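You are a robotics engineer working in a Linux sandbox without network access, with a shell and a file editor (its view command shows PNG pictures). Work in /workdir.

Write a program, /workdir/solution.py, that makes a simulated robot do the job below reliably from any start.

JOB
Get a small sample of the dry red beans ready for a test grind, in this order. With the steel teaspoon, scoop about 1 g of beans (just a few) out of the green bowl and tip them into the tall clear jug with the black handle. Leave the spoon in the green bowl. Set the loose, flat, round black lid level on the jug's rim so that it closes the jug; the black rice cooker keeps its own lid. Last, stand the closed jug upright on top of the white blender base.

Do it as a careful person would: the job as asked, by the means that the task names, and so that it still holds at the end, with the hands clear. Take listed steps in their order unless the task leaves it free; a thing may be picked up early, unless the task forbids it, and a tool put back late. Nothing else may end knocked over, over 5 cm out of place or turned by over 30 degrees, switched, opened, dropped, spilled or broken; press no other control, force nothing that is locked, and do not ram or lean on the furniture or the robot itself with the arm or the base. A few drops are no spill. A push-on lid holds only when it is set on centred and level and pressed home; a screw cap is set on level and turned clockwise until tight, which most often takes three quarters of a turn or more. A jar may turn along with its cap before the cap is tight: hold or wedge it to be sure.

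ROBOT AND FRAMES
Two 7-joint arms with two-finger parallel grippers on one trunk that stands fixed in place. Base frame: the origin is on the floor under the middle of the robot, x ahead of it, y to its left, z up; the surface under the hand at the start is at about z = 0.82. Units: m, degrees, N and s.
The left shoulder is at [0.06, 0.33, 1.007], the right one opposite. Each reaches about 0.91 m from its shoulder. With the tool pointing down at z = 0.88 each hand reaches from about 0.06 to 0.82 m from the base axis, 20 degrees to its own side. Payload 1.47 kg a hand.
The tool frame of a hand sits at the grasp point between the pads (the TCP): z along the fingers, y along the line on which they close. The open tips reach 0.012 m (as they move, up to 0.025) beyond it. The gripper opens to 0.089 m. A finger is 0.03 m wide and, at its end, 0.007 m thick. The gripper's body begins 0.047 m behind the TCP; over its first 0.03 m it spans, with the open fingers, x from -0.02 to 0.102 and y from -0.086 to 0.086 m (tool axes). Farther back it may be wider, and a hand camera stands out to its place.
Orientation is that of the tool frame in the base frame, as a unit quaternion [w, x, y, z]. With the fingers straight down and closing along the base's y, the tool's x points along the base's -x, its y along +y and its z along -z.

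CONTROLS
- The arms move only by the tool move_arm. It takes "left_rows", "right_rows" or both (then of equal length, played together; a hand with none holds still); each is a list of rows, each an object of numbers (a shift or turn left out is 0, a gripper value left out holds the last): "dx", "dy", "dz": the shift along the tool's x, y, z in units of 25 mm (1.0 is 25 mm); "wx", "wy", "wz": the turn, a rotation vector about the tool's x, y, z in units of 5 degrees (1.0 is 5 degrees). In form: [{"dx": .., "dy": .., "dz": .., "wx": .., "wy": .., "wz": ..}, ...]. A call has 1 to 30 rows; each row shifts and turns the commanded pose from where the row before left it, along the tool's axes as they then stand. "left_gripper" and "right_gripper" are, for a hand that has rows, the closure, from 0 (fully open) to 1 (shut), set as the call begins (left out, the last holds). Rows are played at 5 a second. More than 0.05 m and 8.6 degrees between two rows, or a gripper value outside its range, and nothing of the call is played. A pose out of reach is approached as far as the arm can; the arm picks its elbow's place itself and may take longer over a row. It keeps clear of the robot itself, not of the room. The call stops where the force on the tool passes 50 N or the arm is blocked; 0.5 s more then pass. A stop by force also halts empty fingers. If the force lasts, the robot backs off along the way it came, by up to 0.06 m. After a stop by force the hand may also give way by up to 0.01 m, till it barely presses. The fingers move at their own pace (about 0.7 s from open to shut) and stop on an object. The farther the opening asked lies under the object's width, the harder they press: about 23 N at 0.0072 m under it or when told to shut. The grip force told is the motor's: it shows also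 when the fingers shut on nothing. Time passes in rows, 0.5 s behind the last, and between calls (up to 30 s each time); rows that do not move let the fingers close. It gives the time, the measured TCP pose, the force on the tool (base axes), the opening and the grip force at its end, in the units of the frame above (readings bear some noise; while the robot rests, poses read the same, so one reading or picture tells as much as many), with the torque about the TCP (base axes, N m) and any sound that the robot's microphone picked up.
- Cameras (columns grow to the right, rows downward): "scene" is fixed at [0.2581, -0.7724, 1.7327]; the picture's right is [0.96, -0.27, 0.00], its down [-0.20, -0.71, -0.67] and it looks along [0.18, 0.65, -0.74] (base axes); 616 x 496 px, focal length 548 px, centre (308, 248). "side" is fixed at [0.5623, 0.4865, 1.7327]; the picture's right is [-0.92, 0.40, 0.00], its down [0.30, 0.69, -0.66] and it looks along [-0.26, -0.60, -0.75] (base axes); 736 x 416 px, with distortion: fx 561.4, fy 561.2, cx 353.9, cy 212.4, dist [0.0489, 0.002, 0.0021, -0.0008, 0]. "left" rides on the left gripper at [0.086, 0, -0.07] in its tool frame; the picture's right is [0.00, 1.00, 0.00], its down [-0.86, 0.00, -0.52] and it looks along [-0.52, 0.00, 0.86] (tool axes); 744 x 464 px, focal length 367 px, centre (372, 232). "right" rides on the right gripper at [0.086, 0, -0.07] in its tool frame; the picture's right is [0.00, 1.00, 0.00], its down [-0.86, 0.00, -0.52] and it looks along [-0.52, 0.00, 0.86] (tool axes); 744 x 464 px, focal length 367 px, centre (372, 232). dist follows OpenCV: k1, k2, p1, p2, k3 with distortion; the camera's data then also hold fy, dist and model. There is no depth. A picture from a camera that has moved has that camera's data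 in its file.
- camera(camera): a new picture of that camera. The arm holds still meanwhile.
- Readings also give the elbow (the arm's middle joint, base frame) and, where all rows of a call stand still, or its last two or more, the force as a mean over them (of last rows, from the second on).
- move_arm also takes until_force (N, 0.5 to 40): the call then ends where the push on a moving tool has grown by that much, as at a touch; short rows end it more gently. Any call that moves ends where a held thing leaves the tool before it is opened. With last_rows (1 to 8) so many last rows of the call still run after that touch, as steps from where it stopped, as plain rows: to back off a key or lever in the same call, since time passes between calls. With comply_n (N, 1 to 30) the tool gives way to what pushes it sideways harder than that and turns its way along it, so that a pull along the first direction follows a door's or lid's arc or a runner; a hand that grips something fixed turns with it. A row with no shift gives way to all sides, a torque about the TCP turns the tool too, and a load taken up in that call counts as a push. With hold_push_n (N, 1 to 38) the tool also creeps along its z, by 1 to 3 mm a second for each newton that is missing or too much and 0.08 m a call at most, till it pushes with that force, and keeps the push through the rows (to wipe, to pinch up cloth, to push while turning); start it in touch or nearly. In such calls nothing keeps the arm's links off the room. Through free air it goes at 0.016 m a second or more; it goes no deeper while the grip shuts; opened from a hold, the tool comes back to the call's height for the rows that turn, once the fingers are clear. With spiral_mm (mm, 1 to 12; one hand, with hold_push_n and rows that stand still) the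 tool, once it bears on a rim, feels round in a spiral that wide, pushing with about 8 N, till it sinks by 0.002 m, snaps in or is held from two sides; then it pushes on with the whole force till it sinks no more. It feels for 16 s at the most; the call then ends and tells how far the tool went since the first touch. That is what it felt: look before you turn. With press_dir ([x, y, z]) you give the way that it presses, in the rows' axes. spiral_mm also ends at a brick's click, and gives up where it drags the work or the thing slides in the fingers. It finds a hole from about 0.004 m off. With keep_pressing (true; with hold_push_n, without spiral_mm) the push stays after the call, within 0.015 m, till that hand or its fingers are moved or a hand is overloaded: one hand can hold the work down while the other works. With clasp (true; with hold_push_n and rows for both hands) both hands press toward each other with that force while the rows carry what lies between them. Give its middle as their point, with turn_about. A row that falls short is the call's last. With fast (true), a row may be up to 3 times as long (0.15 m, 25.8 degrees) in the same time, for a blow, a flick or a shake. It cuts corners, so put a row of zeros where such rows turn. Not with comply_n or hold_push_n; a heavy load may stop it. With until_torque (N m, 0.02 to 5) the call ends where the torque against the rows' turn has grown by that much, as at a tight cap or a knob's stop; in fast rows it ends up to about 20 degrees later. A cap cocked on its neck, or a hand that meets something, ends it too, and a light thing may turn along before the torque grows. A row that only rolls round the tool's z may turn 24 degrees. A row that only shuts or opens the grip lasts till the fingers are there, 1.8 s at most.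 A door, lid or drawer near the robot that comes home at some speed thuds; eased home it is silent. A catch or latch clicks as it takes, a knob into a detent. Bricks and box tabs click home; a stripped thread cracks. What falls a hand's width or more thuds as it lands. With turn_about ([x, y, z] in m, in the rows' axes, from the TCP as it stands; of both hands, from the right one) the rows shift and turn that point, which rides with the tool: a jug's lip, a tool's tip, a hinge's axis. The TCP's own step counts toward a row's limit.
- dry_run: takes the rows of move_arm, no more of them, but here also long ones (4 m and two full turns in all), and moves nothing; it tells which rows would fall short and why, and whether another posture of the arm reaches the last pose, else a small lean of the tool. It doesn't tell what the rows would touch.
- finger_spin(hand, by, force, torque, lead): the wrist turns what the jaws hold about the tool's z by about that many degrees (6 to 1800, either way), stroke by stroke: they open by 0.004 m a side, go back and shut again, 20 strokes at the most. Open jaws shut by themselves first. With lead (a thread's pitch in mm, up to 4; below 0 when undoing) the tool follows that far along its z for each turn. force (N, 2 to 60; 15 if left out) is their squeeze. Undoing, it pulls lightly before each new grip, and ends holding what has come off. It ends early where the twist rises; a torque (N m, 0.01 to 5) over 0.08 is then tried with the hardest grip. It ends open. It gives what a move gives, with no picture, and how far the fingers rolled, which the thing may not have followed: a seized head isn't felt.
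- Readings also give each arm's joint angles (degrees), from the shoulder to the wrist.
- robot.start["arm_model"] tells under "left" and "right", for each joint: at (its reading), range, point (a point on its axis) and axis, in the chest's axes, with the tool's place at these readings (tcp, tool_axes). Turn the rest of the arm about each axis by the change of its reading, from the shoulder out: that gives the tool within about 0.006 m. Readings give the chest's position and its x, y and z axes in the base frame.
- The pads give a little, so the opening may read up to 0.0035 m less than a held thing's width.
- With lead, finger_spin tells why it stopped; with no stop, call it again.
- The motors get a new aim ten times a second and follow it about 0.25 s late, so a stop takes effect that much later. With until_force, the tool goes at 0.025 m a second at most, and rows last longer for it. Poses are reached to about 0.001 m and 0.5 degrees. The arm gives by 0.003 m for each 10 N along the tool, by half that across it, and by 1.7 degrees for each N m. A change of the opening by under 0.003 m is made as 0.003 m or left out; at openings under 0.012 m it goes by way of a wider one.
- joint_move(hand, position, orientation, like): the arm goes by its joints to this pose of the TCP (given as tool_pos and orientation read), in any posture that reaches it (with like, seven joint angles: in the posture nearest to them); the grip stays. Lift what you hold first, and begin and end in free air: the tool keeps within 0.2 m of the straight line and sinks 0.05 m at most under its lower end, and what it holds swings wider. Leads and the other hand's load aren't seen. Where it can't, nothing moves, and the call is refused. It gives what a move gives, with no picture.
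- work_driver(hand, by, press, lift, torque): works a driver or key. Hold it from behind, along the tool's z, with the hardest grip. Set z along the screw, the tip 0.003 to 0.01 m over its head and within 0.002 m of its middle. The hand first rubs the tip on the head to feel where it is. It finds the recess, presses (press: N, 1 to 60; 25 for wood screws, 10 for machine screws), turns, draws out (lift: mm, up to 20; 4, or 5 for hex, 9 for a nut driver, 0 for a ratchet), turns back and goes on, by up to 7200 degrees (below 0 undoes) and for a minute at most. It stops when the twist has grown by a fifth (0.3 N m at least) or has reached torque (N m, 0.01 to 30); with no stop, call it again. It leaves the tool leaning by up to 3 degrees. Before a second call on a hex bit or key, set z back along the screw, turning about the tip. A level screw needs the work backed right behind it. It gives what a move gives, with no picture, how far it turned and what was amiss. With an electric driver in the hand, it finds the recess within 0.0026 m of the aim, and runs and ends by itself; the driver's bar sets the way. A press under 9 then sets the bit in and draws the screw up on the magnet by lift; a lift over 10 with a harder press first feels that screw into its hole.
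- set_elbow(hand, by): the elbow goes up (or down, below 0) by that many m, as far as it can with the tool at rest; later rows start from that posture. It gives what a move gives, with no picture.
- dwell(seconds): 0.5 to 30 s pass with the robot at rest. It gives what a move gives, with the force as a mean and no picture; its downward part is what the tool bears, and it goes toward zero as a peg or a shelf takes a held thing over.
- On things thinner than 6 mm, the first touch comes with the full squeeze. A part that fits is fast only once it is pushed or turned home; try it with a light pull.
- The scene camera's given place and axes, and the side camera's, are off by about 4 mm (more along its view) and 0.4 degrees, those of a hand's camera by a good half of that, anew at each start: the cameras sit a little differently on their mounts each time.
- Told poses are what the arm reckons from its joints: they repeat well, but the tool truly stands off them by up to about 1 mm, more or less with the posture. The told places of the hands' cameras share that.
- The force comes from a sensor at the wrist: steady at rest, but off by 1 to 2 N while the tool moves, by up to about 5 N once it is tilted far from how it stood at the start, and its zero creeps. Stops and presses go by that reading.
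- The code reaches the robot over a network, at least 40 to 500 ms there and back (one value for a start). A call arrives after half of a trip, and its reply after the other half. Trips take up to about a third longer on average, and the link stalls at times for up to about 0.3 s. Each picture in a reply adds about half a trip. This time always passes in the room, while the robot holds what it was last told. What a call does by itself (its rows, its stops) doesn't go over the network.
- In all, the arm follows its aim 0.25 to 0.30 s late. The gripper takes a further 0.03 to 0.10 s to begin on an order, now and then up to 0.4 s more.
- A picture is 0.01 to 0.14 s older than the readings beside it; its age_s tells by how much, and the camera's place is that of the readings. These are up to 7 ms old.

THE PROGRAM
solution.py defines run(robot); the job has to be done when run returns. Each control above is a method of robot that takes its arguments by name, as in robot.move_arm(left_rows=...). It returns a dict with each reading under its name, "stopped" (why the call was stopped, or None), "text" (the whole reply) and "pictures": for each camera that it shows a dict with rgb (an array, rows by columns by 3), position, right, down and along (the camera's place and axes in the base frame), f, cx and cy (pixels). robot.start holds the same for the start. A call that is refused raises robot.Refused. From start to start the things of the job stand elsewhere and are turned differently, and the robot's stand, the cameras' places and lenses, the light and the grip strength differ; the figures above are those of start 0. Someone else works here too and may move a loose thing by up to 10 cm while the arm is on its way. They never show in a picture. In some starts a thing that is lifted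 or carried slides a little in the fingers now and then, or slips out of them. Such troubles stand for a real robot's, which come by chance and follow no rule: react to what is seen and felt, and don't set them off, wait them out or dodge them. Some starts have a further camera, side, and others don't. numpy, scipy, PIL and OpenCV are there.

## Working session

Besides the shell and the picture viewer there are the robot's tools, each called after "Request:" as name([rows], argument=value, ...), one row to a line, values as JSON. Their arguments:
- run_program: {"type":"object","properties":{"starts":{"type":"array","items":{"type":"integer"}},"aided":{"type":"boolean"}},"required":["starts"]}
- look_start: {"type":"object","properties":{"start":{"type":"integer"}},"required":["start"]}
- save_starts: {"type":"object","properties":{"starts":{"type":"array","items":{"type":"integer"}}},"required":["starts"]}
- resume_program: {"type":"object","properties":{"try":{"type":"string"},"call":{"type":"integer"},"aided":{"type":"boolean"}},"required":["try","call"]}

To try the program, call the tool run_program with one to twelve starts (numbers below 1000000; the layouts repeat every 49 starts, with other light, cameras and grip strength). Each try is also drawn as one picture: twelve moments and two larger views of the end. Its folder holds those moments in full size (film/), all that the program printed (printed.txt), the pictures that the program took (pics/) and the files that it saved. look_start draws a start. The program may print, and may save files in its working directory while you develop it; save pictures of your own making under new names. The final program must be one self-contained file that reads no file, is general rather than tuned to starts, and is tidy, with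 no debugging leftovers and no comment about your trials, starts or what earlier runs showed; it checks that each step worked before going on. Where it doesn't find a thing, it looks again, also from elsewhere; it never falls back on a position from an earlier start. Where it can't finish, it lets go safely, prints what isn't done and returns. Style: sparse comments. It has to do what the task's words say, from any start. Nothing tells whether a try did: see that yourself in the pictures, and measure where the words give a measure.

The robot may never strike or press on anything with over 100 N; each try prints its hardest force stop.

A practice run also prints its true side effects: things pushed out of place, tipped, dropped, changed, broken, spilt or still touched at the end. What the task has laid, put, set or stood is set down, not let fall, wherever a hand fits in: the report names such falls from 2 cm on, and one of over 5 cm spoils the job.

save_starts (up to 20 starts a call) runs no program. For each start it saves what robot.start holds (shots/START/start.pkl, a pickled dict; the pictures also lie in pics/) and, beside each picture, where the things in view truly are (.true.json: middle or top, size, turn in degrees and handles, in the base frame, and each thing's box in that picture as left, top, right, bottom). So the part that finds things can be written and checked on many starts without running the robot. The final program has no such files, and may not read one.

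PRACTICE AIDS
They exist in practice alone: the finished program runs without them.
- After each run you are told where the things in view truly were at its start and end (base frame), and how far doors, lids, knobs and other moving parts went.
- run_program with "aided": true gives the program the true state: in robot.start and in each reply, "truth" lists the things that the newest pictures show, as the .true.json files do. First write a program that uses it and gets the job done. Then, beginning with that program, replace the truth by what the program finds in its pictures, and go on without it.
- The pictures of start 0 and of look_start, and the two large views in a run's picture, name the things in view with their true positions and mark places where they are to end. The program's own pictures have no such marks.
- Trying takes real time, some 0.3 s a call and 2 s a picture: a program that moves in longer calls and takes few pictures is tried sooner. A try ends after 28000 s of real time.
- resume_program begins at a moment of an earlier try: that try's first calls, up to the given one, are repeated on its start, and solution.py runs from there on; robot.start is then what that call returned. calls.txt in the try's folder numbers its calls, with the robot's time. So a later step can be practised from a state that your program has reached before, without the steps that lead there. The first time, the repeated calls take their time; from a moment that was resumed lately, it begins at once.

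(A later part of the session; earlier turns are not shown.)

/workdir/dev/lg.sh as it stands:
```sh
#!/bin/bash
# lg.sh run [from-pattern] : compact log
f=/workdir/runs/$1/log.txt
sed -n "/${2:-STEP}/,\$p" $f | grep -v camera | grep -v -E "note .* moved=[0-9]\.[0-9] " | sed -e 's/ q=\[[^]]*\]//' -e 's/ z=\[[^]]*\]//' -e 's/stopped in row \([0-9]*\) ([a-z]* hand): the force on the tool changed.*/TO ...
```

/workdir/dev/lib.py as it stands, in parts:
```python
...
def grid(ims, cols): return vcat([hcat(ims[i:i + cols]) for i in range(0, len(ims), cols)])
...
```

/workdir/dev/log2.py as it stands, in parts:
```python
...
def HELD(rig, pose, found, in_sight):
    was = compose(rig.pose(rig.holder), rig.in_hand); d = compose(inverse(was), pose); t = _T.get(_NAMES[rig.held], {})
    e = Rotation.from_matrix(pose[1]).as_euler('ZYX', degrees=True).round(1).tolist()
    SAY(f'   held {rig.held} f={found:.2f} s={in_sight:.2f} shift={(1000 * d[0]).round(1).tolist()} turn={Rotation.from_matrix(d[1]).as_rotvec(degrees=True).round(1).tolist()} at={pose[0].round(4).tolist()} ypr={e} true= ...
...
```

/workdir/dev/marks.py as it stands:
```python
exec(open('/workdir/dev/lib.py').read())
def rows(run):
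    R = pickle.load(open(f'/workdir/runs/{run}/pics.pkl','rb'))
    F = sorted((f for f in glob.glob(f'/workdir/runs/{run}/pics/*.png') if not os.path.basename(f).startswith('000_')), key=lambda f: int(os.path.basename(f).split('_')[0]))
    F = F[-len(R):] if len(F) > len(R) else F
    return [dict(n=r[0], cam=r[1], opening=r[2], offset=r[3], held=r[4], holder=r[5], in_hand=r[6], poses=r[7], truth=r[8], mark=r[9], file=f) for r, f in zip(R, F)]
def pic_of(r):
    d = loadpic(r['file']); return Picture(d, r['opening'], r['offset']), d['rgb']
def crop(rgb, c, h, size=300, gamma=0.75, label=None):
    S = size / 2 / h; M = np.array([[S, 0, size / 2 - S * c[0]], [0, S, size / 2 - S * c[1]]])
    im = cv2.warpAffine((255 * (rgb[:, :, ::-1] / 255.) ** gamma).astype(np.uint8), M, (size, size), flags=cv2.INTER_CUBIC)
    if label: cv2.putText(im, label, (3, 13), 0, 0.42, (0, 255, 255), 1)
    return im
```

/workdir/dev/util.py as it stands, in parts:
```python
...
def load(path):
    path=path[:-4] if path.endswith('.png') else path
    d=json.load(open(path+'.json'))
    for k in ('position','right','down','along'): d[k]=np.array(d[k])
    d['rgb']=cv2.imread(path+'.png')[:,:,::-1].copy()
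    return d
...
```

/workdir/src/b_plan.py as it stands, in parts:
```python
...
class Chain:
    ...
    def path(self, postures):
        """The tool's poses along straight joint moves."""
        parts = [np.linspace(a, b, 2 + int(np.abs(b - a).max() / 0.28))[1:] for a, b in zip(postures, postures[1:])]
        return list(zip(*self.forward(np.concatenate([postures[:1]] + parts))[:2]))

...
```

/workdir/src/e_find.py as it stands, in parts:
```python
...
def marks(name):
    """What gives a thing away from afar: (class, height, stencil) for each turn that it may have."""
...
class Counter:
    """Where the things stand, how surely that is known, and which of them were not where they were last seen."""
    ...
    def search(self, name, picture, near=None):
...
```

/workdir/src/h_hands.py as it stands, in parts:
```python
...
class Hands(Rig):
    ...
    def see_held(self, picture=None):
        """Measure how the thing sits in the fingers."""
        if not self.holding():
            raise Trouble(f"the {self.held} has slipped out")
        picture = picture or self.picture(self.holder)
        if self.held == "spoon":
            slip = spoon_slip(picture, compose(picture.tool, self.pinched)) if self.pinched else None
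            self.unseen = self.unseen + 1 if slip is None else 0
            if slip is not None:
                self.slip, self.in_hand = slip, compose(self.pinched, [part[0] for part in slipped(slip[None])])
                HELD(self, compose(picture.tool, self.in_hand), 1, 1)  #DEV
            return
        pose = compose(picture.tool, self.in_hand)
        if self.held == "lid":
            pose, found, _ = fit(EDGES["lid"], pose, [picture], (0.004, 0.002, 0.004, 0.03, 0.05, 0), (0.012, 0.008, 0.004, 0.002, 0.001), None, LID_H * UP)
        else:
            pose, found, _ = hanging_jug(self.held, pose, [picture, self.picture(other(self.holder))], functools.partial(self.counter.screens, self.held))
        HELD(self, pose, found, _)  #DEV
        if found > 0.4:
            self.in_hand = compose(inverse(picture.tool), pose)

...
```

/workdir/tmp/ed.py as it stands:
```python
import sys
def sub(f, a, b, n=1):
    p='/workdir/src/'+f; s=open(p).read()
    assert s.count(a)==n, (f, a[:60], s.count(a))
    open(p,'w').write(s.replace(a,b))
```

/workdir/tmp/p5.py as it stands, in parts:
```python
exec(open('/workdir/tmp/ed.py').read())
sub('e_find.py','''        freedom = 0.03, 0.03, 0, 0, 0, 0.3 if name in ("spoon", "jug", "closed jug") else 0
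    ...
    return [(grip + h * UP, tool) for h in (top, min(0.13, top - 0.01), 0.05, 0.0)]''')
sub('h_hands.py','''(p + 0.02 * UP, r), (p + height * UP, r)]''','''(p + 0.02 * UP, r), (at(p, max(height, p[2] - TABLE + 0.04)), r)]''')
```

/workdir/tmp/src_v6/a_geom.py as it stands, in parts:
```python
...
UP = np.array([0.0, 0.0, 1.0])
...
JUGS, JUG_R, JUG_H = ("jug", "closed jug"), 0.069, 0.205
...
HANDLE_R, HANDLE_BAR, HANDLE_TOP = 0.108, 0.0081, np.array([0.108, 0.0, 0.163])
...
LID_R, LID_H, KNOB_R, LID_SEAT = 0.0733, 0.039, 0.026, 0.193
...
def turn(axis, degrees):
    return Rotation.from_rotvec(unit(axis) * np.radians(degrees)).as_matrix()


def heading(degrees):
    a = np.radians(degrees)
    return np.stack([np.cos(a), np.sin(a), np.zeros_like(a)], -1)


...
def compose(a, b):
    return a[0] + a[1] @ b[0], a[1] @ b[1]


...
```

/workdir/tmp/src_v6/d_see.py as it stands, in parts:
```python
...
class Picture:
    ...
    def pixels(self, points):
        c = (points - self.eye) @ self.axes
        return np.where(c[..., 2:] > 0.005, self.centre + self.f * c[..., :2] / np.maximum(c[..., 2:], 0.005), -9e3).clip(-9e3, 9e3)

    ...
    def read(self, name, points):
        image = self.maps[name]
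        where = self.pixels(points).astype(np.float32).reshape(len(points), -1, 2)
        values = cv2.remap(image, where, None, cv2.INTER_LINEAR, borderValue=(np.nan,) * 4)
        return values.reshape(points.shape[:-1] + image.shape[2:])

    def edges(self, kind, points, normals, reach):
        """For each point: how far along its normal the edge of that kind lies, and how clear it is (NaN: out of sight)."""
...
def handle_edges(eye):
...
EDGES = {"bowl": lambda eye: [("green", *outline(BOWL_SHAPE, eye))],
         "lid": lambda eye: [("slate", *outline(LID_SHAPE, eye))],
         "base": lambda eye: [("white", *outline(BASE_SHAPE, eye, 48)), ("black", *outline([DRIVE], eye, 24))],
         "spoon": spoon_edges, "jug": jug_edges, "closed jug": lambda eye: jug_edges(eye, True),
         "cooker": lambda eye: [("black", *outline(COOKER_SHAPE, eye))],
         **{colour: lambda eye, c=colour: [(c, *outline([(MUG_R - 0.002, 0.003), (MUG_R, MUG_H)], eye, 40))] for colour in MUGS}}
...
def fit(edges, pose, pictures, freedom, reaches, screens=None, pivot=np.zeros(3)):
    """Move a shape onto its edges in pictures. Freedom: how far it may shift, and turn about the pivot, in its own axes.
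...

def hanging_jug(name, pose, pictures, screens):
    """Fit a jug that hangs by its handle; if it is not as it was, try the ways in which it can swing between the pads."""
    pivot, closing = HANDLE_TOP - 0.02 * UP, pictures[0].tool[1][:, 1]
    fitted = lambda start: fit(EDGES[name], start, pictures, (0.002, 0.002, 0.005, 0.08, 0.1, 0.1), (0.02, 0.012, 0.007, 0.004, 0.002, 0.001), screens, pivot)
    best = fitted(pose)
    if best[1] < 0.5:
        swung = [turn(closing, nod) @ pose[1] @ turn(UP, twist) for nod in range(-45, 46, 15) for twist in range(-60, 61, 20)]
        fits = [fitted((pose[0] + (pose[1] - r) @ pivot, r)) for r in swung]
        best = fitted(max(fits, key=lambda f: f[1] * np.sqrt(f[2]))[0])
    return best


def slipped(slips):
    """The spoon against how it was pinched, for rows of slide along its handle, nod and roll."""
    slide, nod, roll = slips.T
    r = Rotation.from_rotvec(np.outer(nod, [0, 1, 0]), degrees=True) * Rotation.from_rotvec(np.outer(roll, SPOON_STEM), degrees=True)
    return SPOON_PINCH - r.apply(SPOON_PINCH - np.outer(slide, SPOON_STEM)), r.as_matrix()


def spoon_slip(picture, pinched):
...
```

View /workdir/tmp/m.png

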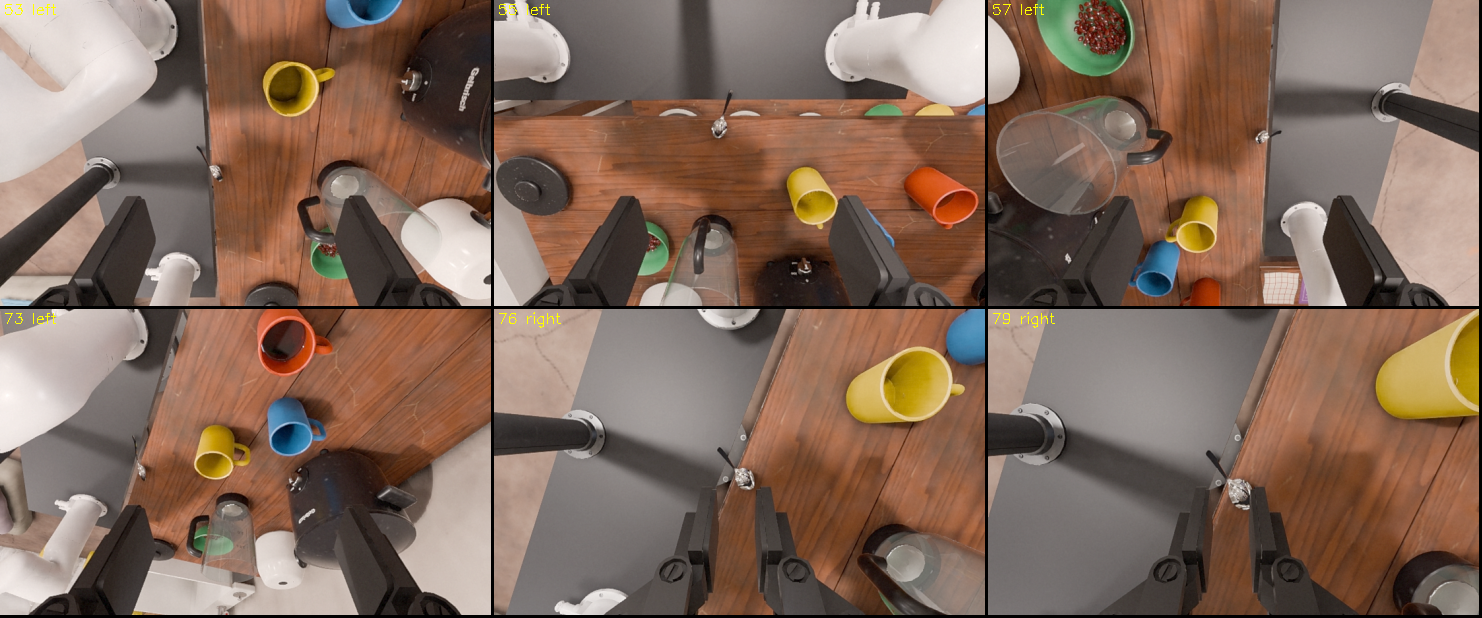

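```bash
cd /workdir; for s in 32 36; do echo == $s; dev/lg.sh 031_start$s "STEP standing" 250 | sed -n '/carry the jug/,/TROUBLE/p' | head -34 | grep -v "^note [lb][io]" ; done
```

```text
== 32
best carry the jug to the base (0.19,0) 0.7
[173] 275.4 l n=11  p=[0.3558,0.2479,1.1579] w=0.0189/25.0 F=[3.2,-2.9,-8.6] T=[0.08,0.89,-0.43]  
held closed jug f=0.74 s=0.44 shift=[0.9,1.7,-0.9] turn=[0.4,-0.4,-0.8] at=[0.4639,0.2351,1.0103] ypr=[177.1,-0.0,0.6] true=[0.44,0.241,1.115] -180.0 tilt=1
[177] 277.3 l n=1  p=[0.356,0.2472,1.1572] w=0.0189/25.1 F=[3.3,-2.8,-9.1] T=[-0.01,0.9,-0.44]  
[178] 283.6 l n=24  p=[0.5772,-0.0195,1.1579] w=0.0192/25.3 F=[3.1,-2.5,-9.0] T=[-0.01,0.88,-0.4]  
best look closer ('right',-120,0.52) 0.5
[179] 285.5 r n=5  p=[0.4804,-0.3844,1.2829] w=0.0888/0.0 F=[0.7,0.8,0.0] T=[-0.11,0.07,0.02]  
held closed jug f=0.61 s=0.65 shift=[-0.8,2.7,1.2] turn=[0.9,0.4,-0.3] at=[0.6863,-0.0299,1.0117] ypr=[178.2,0.4,0.7] true=[0.662,-0.023,1.116] -178.0 tilt=1
[183] 287.7 l n=2 {uf: 4} p=[0.5767,-0.0214,1.1482] w=0.0192/24.9 F=[3.1,-2.4,-8.3] T=[0.08,0.88,-0.37]  
held closed jug f=0.63 s=0.64 shift=[0.3,1.0,-0.2] turn=[0.4,-0.1,-0.3] at=[0.6846,-0.0331,1.0001] ypr=[177.9,-0.3,0.6] true=[0.661,-0.025,1.105] -178.0 tilt=1
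[186] 289.6 l n=2 {uf: 4} p=[0.5758,-0.0211,1.1326] w=0.0192/24.8 F=[3.1,-2.9,-9.0] T=[-0.03,0.86,-0.39]  
[187] 290.9 dwell l n=0 {'seconds': 0.6} p=[0.5761,-0.0209,1.1324] w=0.0192/24.8 F=[3.05,-2.65,-8.88] T=[0.0,0.9,-0.42]  
[188] 293.5 l n=20 {uf: 2} p=[0.5752,-0.0209,1.1164] w=0.0192/25.4 F=[3.1,-2.5,-7.7] T=[0.02,0.79,-0.35]  TOUCH 10
[189] 294.8 dwell l n=0 {'seconds': 0.6} p=[0.5753,-0.0209,1.1165] w=0.0192/25.3 F=[3.03,-2.61,-7.74] T=[0.02,0.79,-0.35]  
[190] 295.7 l n=1  p=[0.5752,-0.021,1.1163] w=0.0192/24.7 F=[2.1,-2.2,-6.3] T=[0.03,0.76,-0.31]  
[191] 296.9 dwell l n=0 {'seconds': 0.6} p=[0.5751,-0.0209,1.1163] w=0.0192/24.7 F=[2.11,-2.15,-5.87] T=[0.02,0.73,-0.31]  
[192] 297.8 l n=1  p=[0.5748,-0.0209,1.116] w=0.0189/24.5 F=[1.5,-1.9,-3.3] T=[0.01,0.67,-0.33]  
[193] 299.1 dwell l n=0 {'seconds': 0.6} p=[0.5748,-0.0206,1.1159] w=0.0189/24.7 F=[1.27,-1.88,-2.58] T=[-0.05,0.63,-0.35]  
[194] 300.0 l n=1  p=[0.5743,-0.0206,1.1156] w=0.0189/25.1 F=[0.9,-1.7,-0.3] T=[-0.09,0.53,-0.37]  
[195] 301.2 dwell l n=0 {'seconds': 0.6} p=[0.5743,-0.0206,1.1156] w=0.0189/24.8 F=[0.5,-1.59,0.28] T=[-0.07,0.51,-0.34]  
[196] 302.1 l n=1  p=[0.5738,-0.0197,1.1149] w=0.0189/24.9 F=[1.1,-2.7,0.6] T=[-0.25,0.43,-0.45]  
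[197] 303.3 dwell l n=0 {'seconds': 0.6} p=[0.5732,-0.0198,1.1147] w=0.0189/24.6 F=[1.16,-2.73,1.53] T=[-0.24,0.36,-0.44]  
[198] 304.2 l n=1  p=[0.5727,-0.0199,1.1144] w=0.0189/24.8 F=[0.9,-2.7,3.3] T=[-0.19,0.33,-0.43]  
[199] 305.4 dwell l n=0 {'seconds': 0.6} p=[0.5727,-0.0199,1.1144] w=0.0189/24.6 F=[0.69,-2.62,3.42] T=[-0.21,0.32,-0.41]  
[200] 308.2 l n=1 {'left_gripper': 0.595505617977528} p=[0.5719,-0.0199,1.1139] w=0.0363/0.1 F=[2.85,-2.44,-0.65] T=[0.07,0.08,-0.35]  
[201] 309.5 dwell l n=0 {'seconds': 0.6} p=[0.5725,-0.0193,1.1134] w=0.0363/0.1 F=[2.79,-2.62,-0.52] T=[-0.01,0.07,-0.33]  
push 0.4
[202] 311.2 l n=5  p=[0.5674,0.0284,1.1215] w=0.0363/0.0 F=[2.6,-2.2,-0.8] T=[-0.06,0.06,-0.33]  
note closed jug [0.6867,-0.0184] -177 f=1.00 s=0.56 doubt=2.8 moved=13.6 err=[-1.2,-0.1],-0.9
[205] 316.5 joint l n=0  p=[0.2706,0.4799,1.2199] w=0.0363/0.0 F=[0.6,-0.8,-0.9] T=[0.08,0.07,0.0] like_err=0  
[206] 317.8 l n=1 {'left_gripper': 0.0} p=[0.2708,0.4798,1.2199] w=0.0888/0.0 F=[0.68,-0.79,-0.88] T=[0.08,0.08,0.0]  
TROUBLE the jug stands off the middle of the base
best carry the jug to the base (0.19,0) 0.7
[226] 341.4 l n=1  p=[0.5737,-0.0196,1.1564] w=0.0201/24.6 F=[3.7,-2.4,-9.0] T=[-0.1,0.8,-0.48]  
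== 36
best carry the jug to the base (0.19,0) 0.7
[204] 341.6 r n=10  p=[0.4085,-0.0463,1.157] w=0.02/20.9 F=[0.8,-1.2,-8.3] T=[-0.06,0.83,0.1]  
held closed jug f=0.85 s=0.66 shift=[0.2,-3.3,-0.5] turn=[-1.0,-0.3,0.1] at=[0.516,-0.0398,1.0103] ypr=[179.4,-0.1,-1.1] true=[0.491,-0.04,1.112] 180.0 tilt=0
[208] 343.9 r n=1  p=[0.4092,-0.0467,1.1563] w=0.02/20.9 F=[0.6,-1.3,-8.3] T=[-0.04,0.84,0.06]  
[209] 349.8 r n=25  p=[0.6004,-0.3607,1.1583] w=0.02/21.2 F=[0.7,-1.3,-7.9] T=[-0.08,0.82,0.08]  
best look closer ('left',120,0.44) 0.42
[210] 351.9 joint l n=0  p=[0.344,0.1899,1.3111] w=0.0888/0.1 F=[0.2,0.2,0.4] T=[0.01,0.01,-0.01] like_err=0  
[211] 353.9 joint l n=0  p=[0.5418,-0.0726,1.2768] w=0.0888/0.0 F=[0.8,1.6,0.6] T=[-0.16,0.09,-0.1] like_err=1  
held closed jug f=0.73 s=0.68 shift=[2.9,-11.8,-3.9] turn=[-0.2,-1.2,5.2] at=[0.7048,-0.3461,1.0073] ypr=[-175.4,-1.2,-0.1] true=[0.683,-0.356,1.113] 179.0 tilt=2
[215] 356.8 r n=2 {uf: 4} p=[0.5931,-0.3607,1.1487] w=0.02/21.6 F=[0.8,-1.5,-8.2] T=[0.05,0.81,0.11]  
held closed jug f=0.68 s=0.68 shift=[-0.3,-3.7,-0.8] turn=[-0.4,-0.0,1.2] at=[0.7016,-0.3527,0.9998] ypr=[-179.4,-0.1,-0.2] true=[0.677,-0.363,1.105] 174.0 tilt=2
[218] 359.3 r n=2 {uf: 4} p=[0.5933,-0.3619,1.1324] w=0.02/20.9 F=[0.9,-1.6,-8.5] T=[0.05,0.86,0.15]  
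[219] 360.6 dwell r n=0 {'seconds': 0.6} p=[0.5933,-0.3619,1.1325] w=0.02/21.3 F=[1.02,-1.51,-8.18] T=[0.05,0.83,0.16]  
[220] 363.6 r n=20 {uf: 2} p=[0.5933,-0.3622,1.116] w=0.02/20.8 F=[0.6,-1.6,-5.6] T=[0.06,0.63,0.1]  TOUCH 11
[221] 365.0 dwell r n=0 {'seconds': 0.6} p=[0.5933,-0.3621,1.1161] w=0.02/20.2 F=[0.83,-1.63,-6.24] T=[0.06,0.64,0.12]  
[222] 366.0 r n=1  p=[0.5933,-0.3621,1.1161] w=0.02/20.9 F=[0.8,-1.6,-6.4] T=[0.06,0.63,0.1]  
[223] 367.4 dwell r n=0 {'seconds': 0.6} p=[0.5933,-0.3621,1.1161] w=0.02/21.2 F=[0.82,-1.58,-6.42] T=[0.08,0.64,0.1]  
[224] 368.4 r n=1  p=[0.593,-0.3624,1.1158] w=0.02/21.0 F=[-0.8,-1.9,-3.4] T=[0.12,0.62,0.13]  
[225] 369.7 dwell r n=0 {'seconds': 0.6} p=[0.5929,-0.3624,1.1157] w=0.02/21.4 F=[-1.26,-2.03,-2.19] T=[0.12,0.58,0.13]  
[226] 370.8 r n=1  p=[0.5919,-0.3622,1.1151] w=0.0196/20.9 F=[-2.0,-2.2,1.1] T=[0.12,0.48,0.12]  
[227] 372.2 dwell r n=0 {'seconds': 0.6} p=[0.5918,-0.3622,1.115] w=0.0196/21.1 F=[-1.97,-2.14,1.27] T=[0.16,0.45,0.11]  
[228] 373.3 r n=1  p=[0.5909,-0.3621,1.1145] w=0.0196/21.3 F=[-1.7,-1.8,2.2] T=[0.18,0.32,0.1]  
[229] 374.6 dwell r n=0 {'seconds': 0.6} p=[0.5908,-0.3621,1.1144] w=0.0196/20.5 F=[-1.56,-1.75,2.31] T=[0.18,0.33,0.1]  
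[230] 375.6 r n=1  p=[0.5901,-0.3623,1.1141] w=0.0196/21.0 F=[-1.9,-1.9,3.8] T=[0.19,0.28,0.14]  
[231] 377.0 dwell r n=0 {'seconds': 0.6} p=[0.5901,-0.3623,1.114] w=0.0196/21.0 F=[-1.83,-1.83,3.75] T=[0.21,0.27,0.15]  
[232] 378.0 r n=1  p=[0.5892,-0.3619,1.1134] w=0.0196/21.3 F=[-1.5,-1.8,3.7] T=[0.2,0.18,0.12]  
[233] 379.4 dwell r n=0 {'seconds': 0.6} p=[0.5891,-0.362,1.1134] w=0.0196/21.3 F=[-1.24,-1.81,3.63] T=[0.2,0.18,0.14]  
[234] 380.4 r n=1  p=[0.5887,-0.3624,1.1129] w=0.0196/21.2 F=[-1.8,-1.9,5.0] T=[0.19,0.14,0.12]  
[235] 381.8 dwell r n=0 {'seconds': 0.6} p=[0.5887,-0.3625,1.1129] w=0.0196/20.8 F=[-1.78,-1.94,5.04] T=[0.17,0.14,0.12]  
[236] 383.9 r n=1 {'right_gripper': 0.595505617977528} p=[0.5884,-0.3629,1.1126] w=0.0364/0.3 F=[1.99,-1.68,-0.84] T=[0.05,0.04,0.16]  
[237] 385.2 dwell r n=0 {'seconds': 0.6} p=[0.5884,-0.3628,1.1124] w=0.0364/1.5 F=[2.53,-1.8,-0.22] T=[0.04,0.05,0.14]  
push 1.7
[238] 386.2 r n=1  p=[0.5916,-0.3634,1.1091] w=0.036/0.0 F=[1.1,-1.8,-0.5] T=[0.09,0.03,0.18]  
[239] 387.6 dwell r n=0 {'seconds': 0.6} p=[0.5916,-0.3635,1.1093] w=0.036/0.0 F=[0.99,-1.68,-0.46] T=[0.08,0.02,0.15]  
```

```bash
cd /workdir; cat tmp/t30.py | head -30; for r in runs/028_* runs/031_*; do grep -q "STEP standing" $r/log.txt || continue; echo -n "$(basename $r) "; python3 - $r <<'E'
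import sys,re,numpy as np
L=open(sys.argv[1]+'/log.txt').read().split('\n')
i=[k for k,l in enumerate(L) if 'carry the jug to the base' in l][0]
out=[]
look=''
for l in L[i:]:
    if 'look closer' in l and not look: look=re.search(r"\(.*\)",l).group()
    if 'held closed' in l:
        at=eval(re.search(r'at=(\[.*?\])',l).group(1)); ypr=eval(re.search(r'ypr=(\[.*?\])',l).group(1)); m=re.search(r'true=(\[.*?\]) (\S+) tilt=(\S+)',l)
        if not m: continue
        c=np.array(eval(m.group(1))); y=float(m.group(2)); h=np.array([np.cos(np.radians(y)),np.sin(np.radians(y))]); t=np.array([-h[1],h[0]])
        from scipy.spatial.transform import Rotation as R
        mid=np.array(at)+R.from_euler('ZYX',ypr,degrees=True).apply([0,0,0.103])
        e=mid[:2]-(c[:2]-0.025*h)
        out.append(f"({1000*e@h:.0f},{1000*e@t:.0f},{(ypr[0]-y+180)%360-180:.0f}°|{y:.0f} t{m.group(3)})")
    if 'push' in l: break
print(look,*out)
E
done
```

```text
exec(open('/workdir/dev/marks.py').read())
run=sys.argv[1]; R={r['n']:r for r in rows(run)}; ims=[]
G=HANDLE_TOP-0.02*UP
for pair in sys.argv[2:]:
    rs=[R[int(n)] for n in pair.split(',')]; P=[pic_of(r) for r in rs]; pics=[p for p,_ in P]; r=rs[0]; name=r['held']
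    c=Counter(); c.poses=r['poses']; tool=pics[0].tool; was=compose(tool,r['in_hand'])
    t=[x['truth']['blender jug'] for x in rs if 'blender jug' in x['truth']][0]
    F=lambda pose,reaches=(0.02,0.012,0.007,0.004,0.002,0.001): fit(EDGES[name],pose,pics,(0.002,0.002,0.005,0.08,0.1,0.1),reaches,functools.partial(c.screens,name),G)
    t0=time.time(); res=[(F(was),0,0)]; print(pair,'true',t['centre'],t['yaw'],t['tilt'],t['foot_top_z'])
    grip=was[0]+was[1]@G
    for nod in range(-45,46,15):
        for twist in range(-60,61,20):
            q=turn(tool[1][:,1],nod)@was[1]@turn(UP,twist)
            res.append((F((grip-q@G,q)),nod,twist))
    d=lambda x:f"{x[1:]} f={x[0][1]:.2f} s={x[0][2]:.2f} foot={x[0][0][0].round(3)} yaw={bearing(x[0][0][1][:,0]):.0f} tilt={tilt(x[0][0]):.0f}"
    print('  first',d(res[0]),f'{time.time()-t0:.1f}s'); res.sort(key=lambda x:-x[0][1]*x[0][2])
    for x in res[:4]: print('  ',d(x))
    p,rr=res[0][0][0]
    for pic,rgb in P:
        im=np.ascontiguousarray((255*(rgb[:,:,::-1]/255.)**0.7).astype(np.uint8))
        for kind,pts,nrm in EDGES[name](rr.T@(pic.eye-p)):
            for u in pic.pixels(p+pts@rr.T): cv2.circle(im,tuple(int(v) for v in np.round(u)),1,(0,255,0),-1)
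        ims.append(cv2.resize(im,None,fx=0.8,fy=0.8,interpolation=cv2.INTER_AREA))
cv2.imwrite('tmp/m.png',grid(ims,2))
028_start17 ('right', -180, 0.36) (1,7,-5°|-179 t1) (1,1,-1°|-178 t2) (0,0,0°|178 t1)
028_start18 ('right', -150, 0.44) (-1,7,-4°|-179 t2) (-1,7,-4°|-178 t2) (-1,9,-3°|-179 t2)
028_start19 ('right', -150, 0.36) (0,4,-4°|-180 t2) (-1,-1,-0°|-180 t2) (-1,-1,-1°|178 t2)
028_start20 ('right', -120, 0.44) (1,4,-3°|-178 t3) (1,3,-2°|-178 t3) (1,3,-3°|-178 t2)
028_start21 ('right', -150, 0.44) (-0,3,-2°|180 t1) (0,7,-4°|180 t2) (0,7,-3°|-180 t2)
028_start22 ('right', -120, 0.44) (1,6,-4°|-180 t1) (1,6,-4°|180 t1) (1,6,-4°|180 t1)
028_start23 ('right', -150, 0.36) (-1,1,1°|105 t1) (-1,1,1°|105 t2) (-1,2,1°|105 t1)
028_start24 ('right', -150, 0.36) (-0,4,-2°|-180 t2) (-0,0,-1°|-180 t2) (0,0,0°|178 t1)
028_start25 ('right', -120, 0.44) (-0,3,-2°|-180 t1) (-1,2,-1°|-180 t1) (-1,1,-1°|180 t1)
028_start27 ('left', 120, 0.52) (-1,0,-0°|111 t1) (-2,0,-0°|108 t2) (-1,0,-1°|111 t1)
031_start29 ('left', 150, 0.44) (2,-1,0°|1 t1) (0,1,-1°|-107 t2) (0,0,-0°|-108 t1)
031_start31 ('right', -120, 0.52) (0,-2,0°|-87 t2) (-1,0,-1°|-124 t1) (0,1,-2°|-122 t1)
031_start32 ('right', -120, 0.52) (1,5,-3°|-180 t1) (2,6,-4°|-178 t1) (1,8,-4°|-178 t1)
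031_start33 ('left', 120, 0.52) (-0,-2,2°|180 t0) (0,-1,2°|178 t0) (2,-8,5°|178 t1)
031_start34 ('left', 150, 0.44) (-0,2,-0°|180 t1) (-1,1,1°|-180 t1) (-1,1,0°|-180 t1)
031_start35 ('right', -150, 0.36) (-0,2,-2°|-180 t2) (-0,-1,-0°|-179 t1) (-1,-2,0°|180 t1)
031_start36 ('left', 120, 0.44) (-0,2,-1°|180 t0) (1,-10,6°|179 t2) (1,-12,7°|174 t2)
031_start37 ('right', -120, 0.36) (-2,6,-2°|-180 t1) (-1,10,-4°|-178 t1) (0,9,-3°|-177 t3)
031_start38 ('left', 120, 0.36) (-1,-8,4°|180 t1) (1,-12,6°|175 t1) (0,-7,4°|174 t2)
031_start39 ('right', -180, 0.36) (-0,4,-2°|-180 t1) (-0,2,-0°|-179 t2) (-1,1,-0°|180 t1)
031_start40 ('right', -150, 0.36) (-1,-1,-0°|-180 t2) (-2,-2,-0°|-179 t2) (-2,-2,0°|-180 t1)
```

```bash
cd /workdir; cat > tmp/t42.py <<'E'
exec(open('/workdir/dev/marks.py').read())
def SAY(*a): pass
import pickle
D=[]
for d in sorted(glob.glob('runs/028_*')+glob.glob('runs/031_*')):
    run=os.path.basename(d); R=rows(run)
    H=[i for i,r in enumerate(R) if r['held']=='closed jug' and r['cam']==r['holder'] and i+1<len(R) and R[i+1]['held']=='closed jug' and R[i+1]['cam']!=r['holder'] and R[i+1]['n']==r['n']+1]
    if not H: continue
    # last pair of the first carry
    k=0
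    while k+1<len(H) and all(x['held'] for x in R[H[k]:H[k+1]]): k+=1
    rs=R[H[k]:H[k]+2]
    t=[x['truth']['blender jug'] for x in rs if 'blender jug' in x['truth']]
    if t: D.append((run,rs,t[0],R[H[0]-1]['in_hand']))
pickle.dump(D,open('tmp/hang.pkl','wb'))
ims=[]
for run,rs,t,_ in D:
    if run[-2:] not in ('32','36','37','18'): continue
    for r in rs:
        pic,rgb=pic_of(r); im=np.ascontiguousarray((255*(rgb[:,:,::-1]/255.)**0.7).astype(np.uint8))
        tool=pic_of(rs[0])[0].tool; p,rr=compose(tool,rs[0]['in_hand'])
        for kind,pts,nrm in EDGES['closed jug'](rr.T@(pic.eye-p)):
            W=p+pts@rr.T; m,cl=pic.edges(kind,W,nrm@rr.T,0.002)
            for u,c_ in zip(pic.pixels(W),cl): cv2.circle(im,tuple(int(v) for v in np.round(u)),2,(255,128,0) if np.isnan(c_) else (0,255,255) if c_>0.3 else (255,0,255),-1)
        ims.append(cv2.resize(im,None,fx=0.6,fy=0.6,interpolation=cv2.INTER_AREA))
cv2.imwrite('tmp/m.png',grid(ims,4)); print(len(D))
E
OMP_NUM_THREADS=1 python3 tmp/t42.py
```

```text
21
```

View /workdir/tmp/m.png

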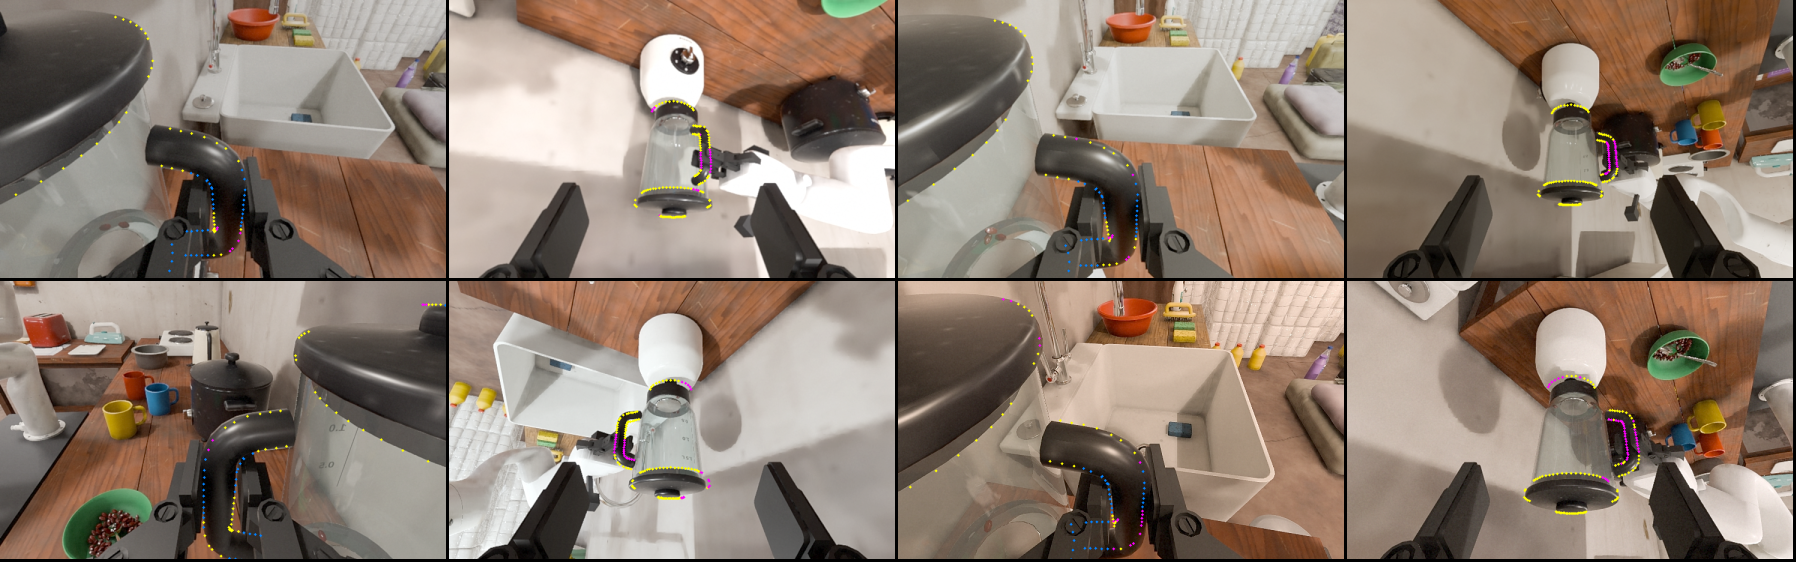

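```bash
cd /workdir; cat > tmp/t43.py <<'E'
exec(open('/workdir/dev/marks.py').read())
def SAY(*a): pass
D=pickle.load(open('tmp/hang.pkl','rb')); G=HANDLE_TOP-0.02*UP
res={}
for run,rs,t,ih0 in D:
    pics=[pic_of(r)[0] for r in rs]; c=Counter(); c.poses=rs[0]['poses']; was=compose(pics[0].tool,rs[0]['in_hand'])
    y=t['yaw']; h=heading(y)[:2]; tg=np.array([-h[1],h[0]]); sign=1 if rs[0]['holder']=='left' else -1
    def err(pose):
        e=(pose[0]+pose[1]@[0,0,0.103])[:2]-(np.array(t['centre'][:2])-0.025*h); return 1000*e@h,1000*sign*e@tg
    full=EDGES['closed jug']
    near=lambda eye: np.linalg.norm(eye-[0,0,0.2])<0.22
    def upper(eye):
        E=full(eye)
        if near(eye): E=[(k,p[p[:,2]>LID_SEAT+0.012],n[p[:,2]>LID_SEAT+0.012]) if k=='slate' else (k,p,n) for k,p,n in E]
        return [e for e in E if len(e[1])]
    def lower(eye):
        E=full(eye)
        if near(eye): E=[(k,p[p[:,2]<LID_SEAT+0.012],n[p[:,2]<LID_SEAT+0.012]) if k=='slate' else (k,p,n) for k,p,n in E]
        return [e for e in E if len(e[1])]
    V={'both':(full,pics),'own':(full,pics[:1]),'watch':(full,pics[1:]),'handle':(lambda eye: full(eye)[-1:] if near(eye) else full(eye),pics),'upper':(upper,pics),'lower':(lower,pics)}
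    line=run[-2:]+' '
    res.setdefault('pre',[]).append(err(compose(pics[0].tool,ih0)))
    for k,(E,P) in V.items():
        pose,f,s=fit(E,was,P,(0.002,0.002,0.005,0.08,0.1,0.1),(0.02,0.012,0.007,0.004,0.002,0.001),functools.partial(c.screens,'closed jug'),G)
        res.setdefault(k,[]).append(err(pose))
for k,v in res.items():
    v=np.array(v); print(f'{k:7s}',np.round(v[:,1]).astype(int).tolist(),'rms',np.sqrt((v**2).mean(0)).round(1))
E
OMP_NUM_THREADS=1 python3 tmp/t43.py
```

```text
pre     [-47, -45, -62, -46, -59, -59, 54, -57, -62, -29, 59, -59, -61, -60, -61, -63, -61, -53, -59, -58, -62] rms [112.8  56.6]
both    [0, 8, -1, 4, 7, 5, 2, 0, 1, 0, 0, 1, 8, 8, -1, -2, 12, 9, 7, 0, -1] rms [1.  5.3]
own     [1, 3, 2, 4, 6, 4, 3, 2, 1, 13, 0, 1, 2, 4, -1, 1, 11, 13, 9, 0, -1] rms [1.1 5.6]
watch   [0, 2, -1, 1, 5, -1, -1, -2, -1, -1, -5, 0, -3, -3, -2, -3, 2, 0, -1, -1, -1] rms [1.1 2.3]
handle  [0, 0, -1, 2, 4, 0, 0, -1, 1, 0, -1, 0, -1, -1, -2, -3, 1, 1, -1, 0, -1] rms [0.9 1.4]
upper   [0, 9, -1, 4, 7, 4, 1, 0, 2, 0, 0, 1, 8, 7, 0, -2, 12, 9, 4, 0, -2] rms [1. 5.]
lower   [0, 0, -1, 2, 4, 2, 1, 0, 1, 0, -1, 0, 0, 0, -2, -2, 11, 2, 0, -1, -1] rms [0.9 2.8]
```

```bash
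cd /workdir; cat > tmp/p6.py <<'E'
s=open('/workdir/src/d_see.py').read()
a=s.index('def hanging_jug'); b=s.index('def slipped')
s=s[:a]+'''def hanging_jug(name, pose, pictures, screens):
    """Fit a jug that hangs by its handle; if it is not as it was, try the ways in which it can swing between the pads."""
    def fitted(start, edges=EDGES[name]):
        return fit(edges, start, pictures, (0.002, 0.002, 0.005, 0.08, 0.1, 0.1), (0.02, 0.012, 0.007, 0.004, 0.002, 0.001), screens, pivot)

    def true_edges(eye):  # from close by, only the handle's outline is true to its model
        return [("black", *handle_edges(eye))] if np.linalg.norm(eye - HANDLE_TOP) < 0.16 else EDGES[name](eye)

    pivot, closing = HANDLE_TOP - 0.02 * UP, pictures[0].tool[1][:, 1]
    best = fitted(pose)
    if best[1] < 0.5:
        swung = [turn(closing, nod) @ pose[1] @ turn(UP, twist) for nod in range(-45, 46, 15) for twist in range(-60, 61, 20)]
        fits = [fitted((pose[0] + (pose[1] - r) @ pivot, r)) for r in swung]
        best = fitted(max(fits, key=lambda f: f[1] * np.sqrt(f[2]))[0])
    finer = fitted(best[0], true_edges)
    return finer[0] if finer[1] > 0.5 and finer[2] > 0.55 else best[0], best[1]


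'''+s[b:]
open('/workdir/src/d_see.py','w').write(s)
exec(open('/workdir/tmp/ed.py').read())
sub('h_hands.py','''            pose, found, _ = fit(EDGES["lid"], pose, [picture], (0.004, 0.002, 0.004, 0.03, 0.05, 0), (0.012, 0.008, 0.004, 0.002, 0.001), None, LID_H * UP)
''','''            pose, found, _ = fit(EDGES["lid"], pose, [picture], (0.004, 0.002, 0.004, 0.03, 0.05, 0), (0.012, 0.008, 0.004, 0.002, 0.001), pivot=LID_H * UP)
''')
sub('h_hands.py','''            pose, found, _ = hanging_jug(''','''            pose, found = hanging_jug(''')
sub('h_hands.py','HELD(self, pose, found, _)','HELD(self, pose, found, 0)')
E
python3 tmp/p6.py; cat > tmp/t44.py <<'E'
exec(open('/workdir/dev/marks.py').read())
def SAY(*a): pass
_fit=fit; last=[]
def fit(*a,**k):
    r=_fit(*a,**k); last[:]=r[1:]; return r
for d in sorted(glob.glob('runs/028_*')+glob.glob('runs/031_*')):
    run=os.path.basename(d); R=rows(run); out=[]
    H=[i for i,r in enumerate(R) if r['held'] in JUGS and r['cam']==r['holder'] and i+1<len(R) and R[i+1]['held'] in JUGS and R[i+1]['cam']!=r['holder'] and R[i+1]['n']==r['n']+1]
    for i in H[:6]:
        rs=R[i:i+2]; t=[x['truth']['blender jug'] for x in rs if 'blender jug' in x['truth']]
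        if not t: continue
        t=t[0]; pics=[pic_of(r)[0] for r in rs]; c=Counter(); c.poses=rs[0]['poses']; was=compose(pics[0].tool,rs[0]['in_hand'])
        h=heading(t['yaw'])[:2]; tg=np.array([-h[1],h[0]])
        pose,f=hanging_jug(rs[0]['held'],was,pics,functools.partial(c.screens,rs[0]['held']))
        e=(pose[0]+pose[1]@[0,0,0.103])[:2]-(np.array(t['centre'][:2])-0.025*h)
        out.append(f"({1000*e@h:.0f},{1000*e@tg:.0f} f{f:.2f}/{last[0]:.2f} s{last[1]:.2f})")
    print(run[-2:],*out)
E
OMP_NUM_THREADS=1 python3 tmp/t44.py
```

```text
17 (1,5 f0.60/0.54 s0.81) (1,6 f0.59/0.55 s0.82) (1,6 f0.68/0.65 s0.70) (1,-1 f0.77/0.81 s0.82) (0,-1 f0.78/0.80 s0.82)
18 (-1,2 f0.53/0.52 s0.84) (-1,0 f0.60/0.55 s0.84) (-0,8 f0.77/0.72 s0.83) (-0,-0 f0.72/0.78 s0.84) (-1,0 f0.73/0.81 s0.84) (-1,5 f0.77/0.81 s0.85)
19 (0,3 f0.59/0.57 s0.83) (0,3 f0.58/0.55 s0.83) (-0,3 f0.69/0.69 s0.71) (-1,-2 f0.69/0.71 s0.84) (-1,-1 f0.77/0.77 s0.84)
20 (1,7 f0.61/0.58 s0.80) (1,7 f0.63/0.60 s0.80) (0,5 f0.68/0.64 s0.58) (1,0 f0.69/0.64 s0.83) (0,2 f0.67/0.65 s0.83)
21 (0,2 f0.57/0.55 s0.85) (0,1 f0.58/0.57 s0.85) (-0,2 f0.72/0.69 s0.62) (0,4 f0.79/0.76 s0.84) (0,4 f0.78/0.78 s0.84) (0,2 f0.81/0.81 s0.84)
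22 (1,7 f0.53/0.48 s0.82) (0,6 f0.59/0.56 s0.83) (1,5 f0.70/0.65 s0.55) (0,1 f0.63/0.63 s0.85) (1,0 f0.68/0.67 s0.85)
23 (-1,1 f0.48/0.46 s0.83) (-0,2 f0.49/0.45 s0.83) (-1,1 f0.61/0.57 s0.60) (-1,-0 f0.79/0.77 s0.84) (-1,0 f0.80/0.78 s0.84)
24 (0,2 f0.65/0.64 s0.83) (0,0 f0.64/0.62 s0.83) (-1,4 f0.69/0.68 s0.59) (-0,-2 f0.78/0.81 s0.83) (0,-1 f0.80/0.77 s0.84)
25 (-1,3 f0.63/0.61 s0.83) (-1,2 f0.66/0.65 s0.83) (-1,5 f0.63/0.60 s0.60) (-1,-0 f0.68/0.68 s0.84) (-1,0 f0.69/0.68 s0.84)
26
27 (-1,0 f0.72/0.75 s0.88) (-1,0 f0.72/0.78 s0.88) (-2,1 f0.53/0.55 s0.88) (-2,1 f0.46/0.45 s0.89) (-1,0 f0.51/0.54 s0.89)
29
29 (2,-2 f0.75/0.71 s0.85) (3,-1 f0.72/0.71 s0.85) (2,-1 f0.71/0.70 s0.85) (-0,2 f0.73/0.71 s0.82) (-1,1 f0.70/0.69 s0.82)
30
31 (0,0 f0.57/0.62 s0.83) (0,-0 f0.53/0.62 s0.83) (-0,-0 f0.84/0.88 s0.62) (-1,-1 f0.76/0.79 s0.80) (-0,-0 f0.77/0.77 s0.80)
32 (1,3 f0.55/0.53 s0.81) (1,5 f0.56/0.53 s0.81) (1,6 f0.67/0.63 s0.55) (1,-1 f0.59/0.67 s0.84) (1,-1 f0.61/0.68 s0.84) (1,-1 f0.83/0.87 s0.85)
33 (-1,1 f0.70/0.80 s0.83) (-1,-1 f0.73/0.79 s0.84) (-0,0 f0.79/0.87 s0.80) (1,1 f0.70/0.78 s0.83) (2,-6 f0.64/0.62 s0.84) (-0,0 f0.75/0.77 s0.83)
34 (-1,3 f0.76/0.78 s0.85) (-1,3 f0.71/0.75 s0.85) (-0,4 f0.84/0.84 s0.85) (-1,2 f0.82/0.81 s0.85) (-1,2 f0.84/0.84 s0.85)
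35 (-2,1 f0.50/0.54 s0.83) (-1,0 f0.56/0.60 s0.83) (-0,3 f0.55/0.56 s0.59) (-0,-3 f0.66/0.71 s0.83) (-1,-3 f0.72/0.72 s0.83)
36 (1,5 f0.74/0.77 s0.84) (1,6 f0.74/0.80 s0.85) (-0,5 f0.83/0.88 s0.85) (1,0 f0.70/0.82 s0.84) (1,-1 f0.65/0.77 s0.85) (1,-6 f0.79/0.84 s0.85)
37 (-1,-2 f0.51/0.55 s0.83) (-1,-1 f0.59/0.59 s0.83) (-2,2 f0.60/0.62 s0.76) (-0,1 f0.63/0.62 s0.85) (1,1 f0.56/0.58 s0.85)
38 (-1,1 f0.76/0.80 s0.85) (-1,1 f0.78/0.84 s0.84) (-0,-9 f0.77/0.75 s0.85) (0,2 f0.69/0.75 s0.85) (-0,1 f0.70/0.77 s0.84)
39 (-1,1 f0.53/0.52 s0.84) (-1,0 f0.60/0.55 s0.83) (-1,7 f0.77/0.78 s0.66) (0,0 f0.77/0.81 s0.83) (-0,-0 f0.73/0.71 s0.83)
40 (-2,-3 f0.59/0.57 s0.83) (-1,-1 f0.61/0.61 s0.84) (-1,-2 f0.61/0.63 s0.62) (-2,-3 f0.58/0.56 s0.83) (-2,-1 f0.58/0.56 s0.83)
```

```bash
cd /workdir; cat dev/beans.py; cat > tmp/t45.py <<'E'
exec(open('/workdir/dev/marks.py').read())
ims=[]
for d in sorted(sum([glob.glob('runs/'+a) for a in sys.argv[1:]],[])):
    run=os.path.basename(d); R=[r for r in rows(run) if r['mark']=='injug']
    if not R: continue
    r=R[-1]; pic,rgb=pic_of(r); c=pic.pixels(r['poses']['jug'][0]+0.028*UP)
    ims.append(crop(rgb,c,62,330,0.7,run))
cv2.imwrite('tmp/m.png',grid(ims,4))
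E
python3 tmp/t45.py '031_*'
```

```text
exec(open('/workdir/dev/marks.py').read())
got=[]
def BEANMAP(*a): got.append(a)
def tile(r,run):
    got.clear(); p,rgb=pic_of(r); n=beans_in_spoon(p,compose(p.tool,r['in_hand']))
    left,im=got[0]; return n,[round(float(g[0]),2) for g in got[1:]],im,[g[1] for g in got[1:-1]]
def draw(n,covers,im,spots,label,S=1.4):
    im=(255*np.clip(im[:,:,::-1]*0.55,0,1)**0.8).astype(np.uint8); im=cv2.resize(im,None,fx=S,fy=S,interpolation=cv2.INTER_CUBIC)
    for w,row,col in spots: cv2.circle(im,(int(col*S),int(row*S)),2,(255,255,0),-1)
    im=im[::-1].copy(); cv2.putText(im,label,(2,11),0,0.38,(0,255,255),1); cv2.putText(im,f'{n}: '+' '.join(f'{c*100:.0f}' for c in covers[-2:]),(2,im.shape[0]-4),0,0.45,(0,255,255),1)
    return im
if __name__=='__main__':
    ims=[]
    for run in sys.argv[1:]:
        for r in rows(run):
            if (r['mark'] or '') in os.environ.get('MARKS','count over').split() and r['held']=='spoon' and r['cam']==r['holder']:
                t=tile(r,run)
                if t[0] or t[1][-1]>0.25 or os.environ.get('ALL'): ims.append(draw(*t,f"{run.split('start')[1]} {r['n']} {r['mark'][:2]}"))
    print(len(ims))
    for k in range(0,len(ims),60): cv2.imwrite(f'tmp/b{k//60}.png',grid(ims[k:k+60],12))
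```

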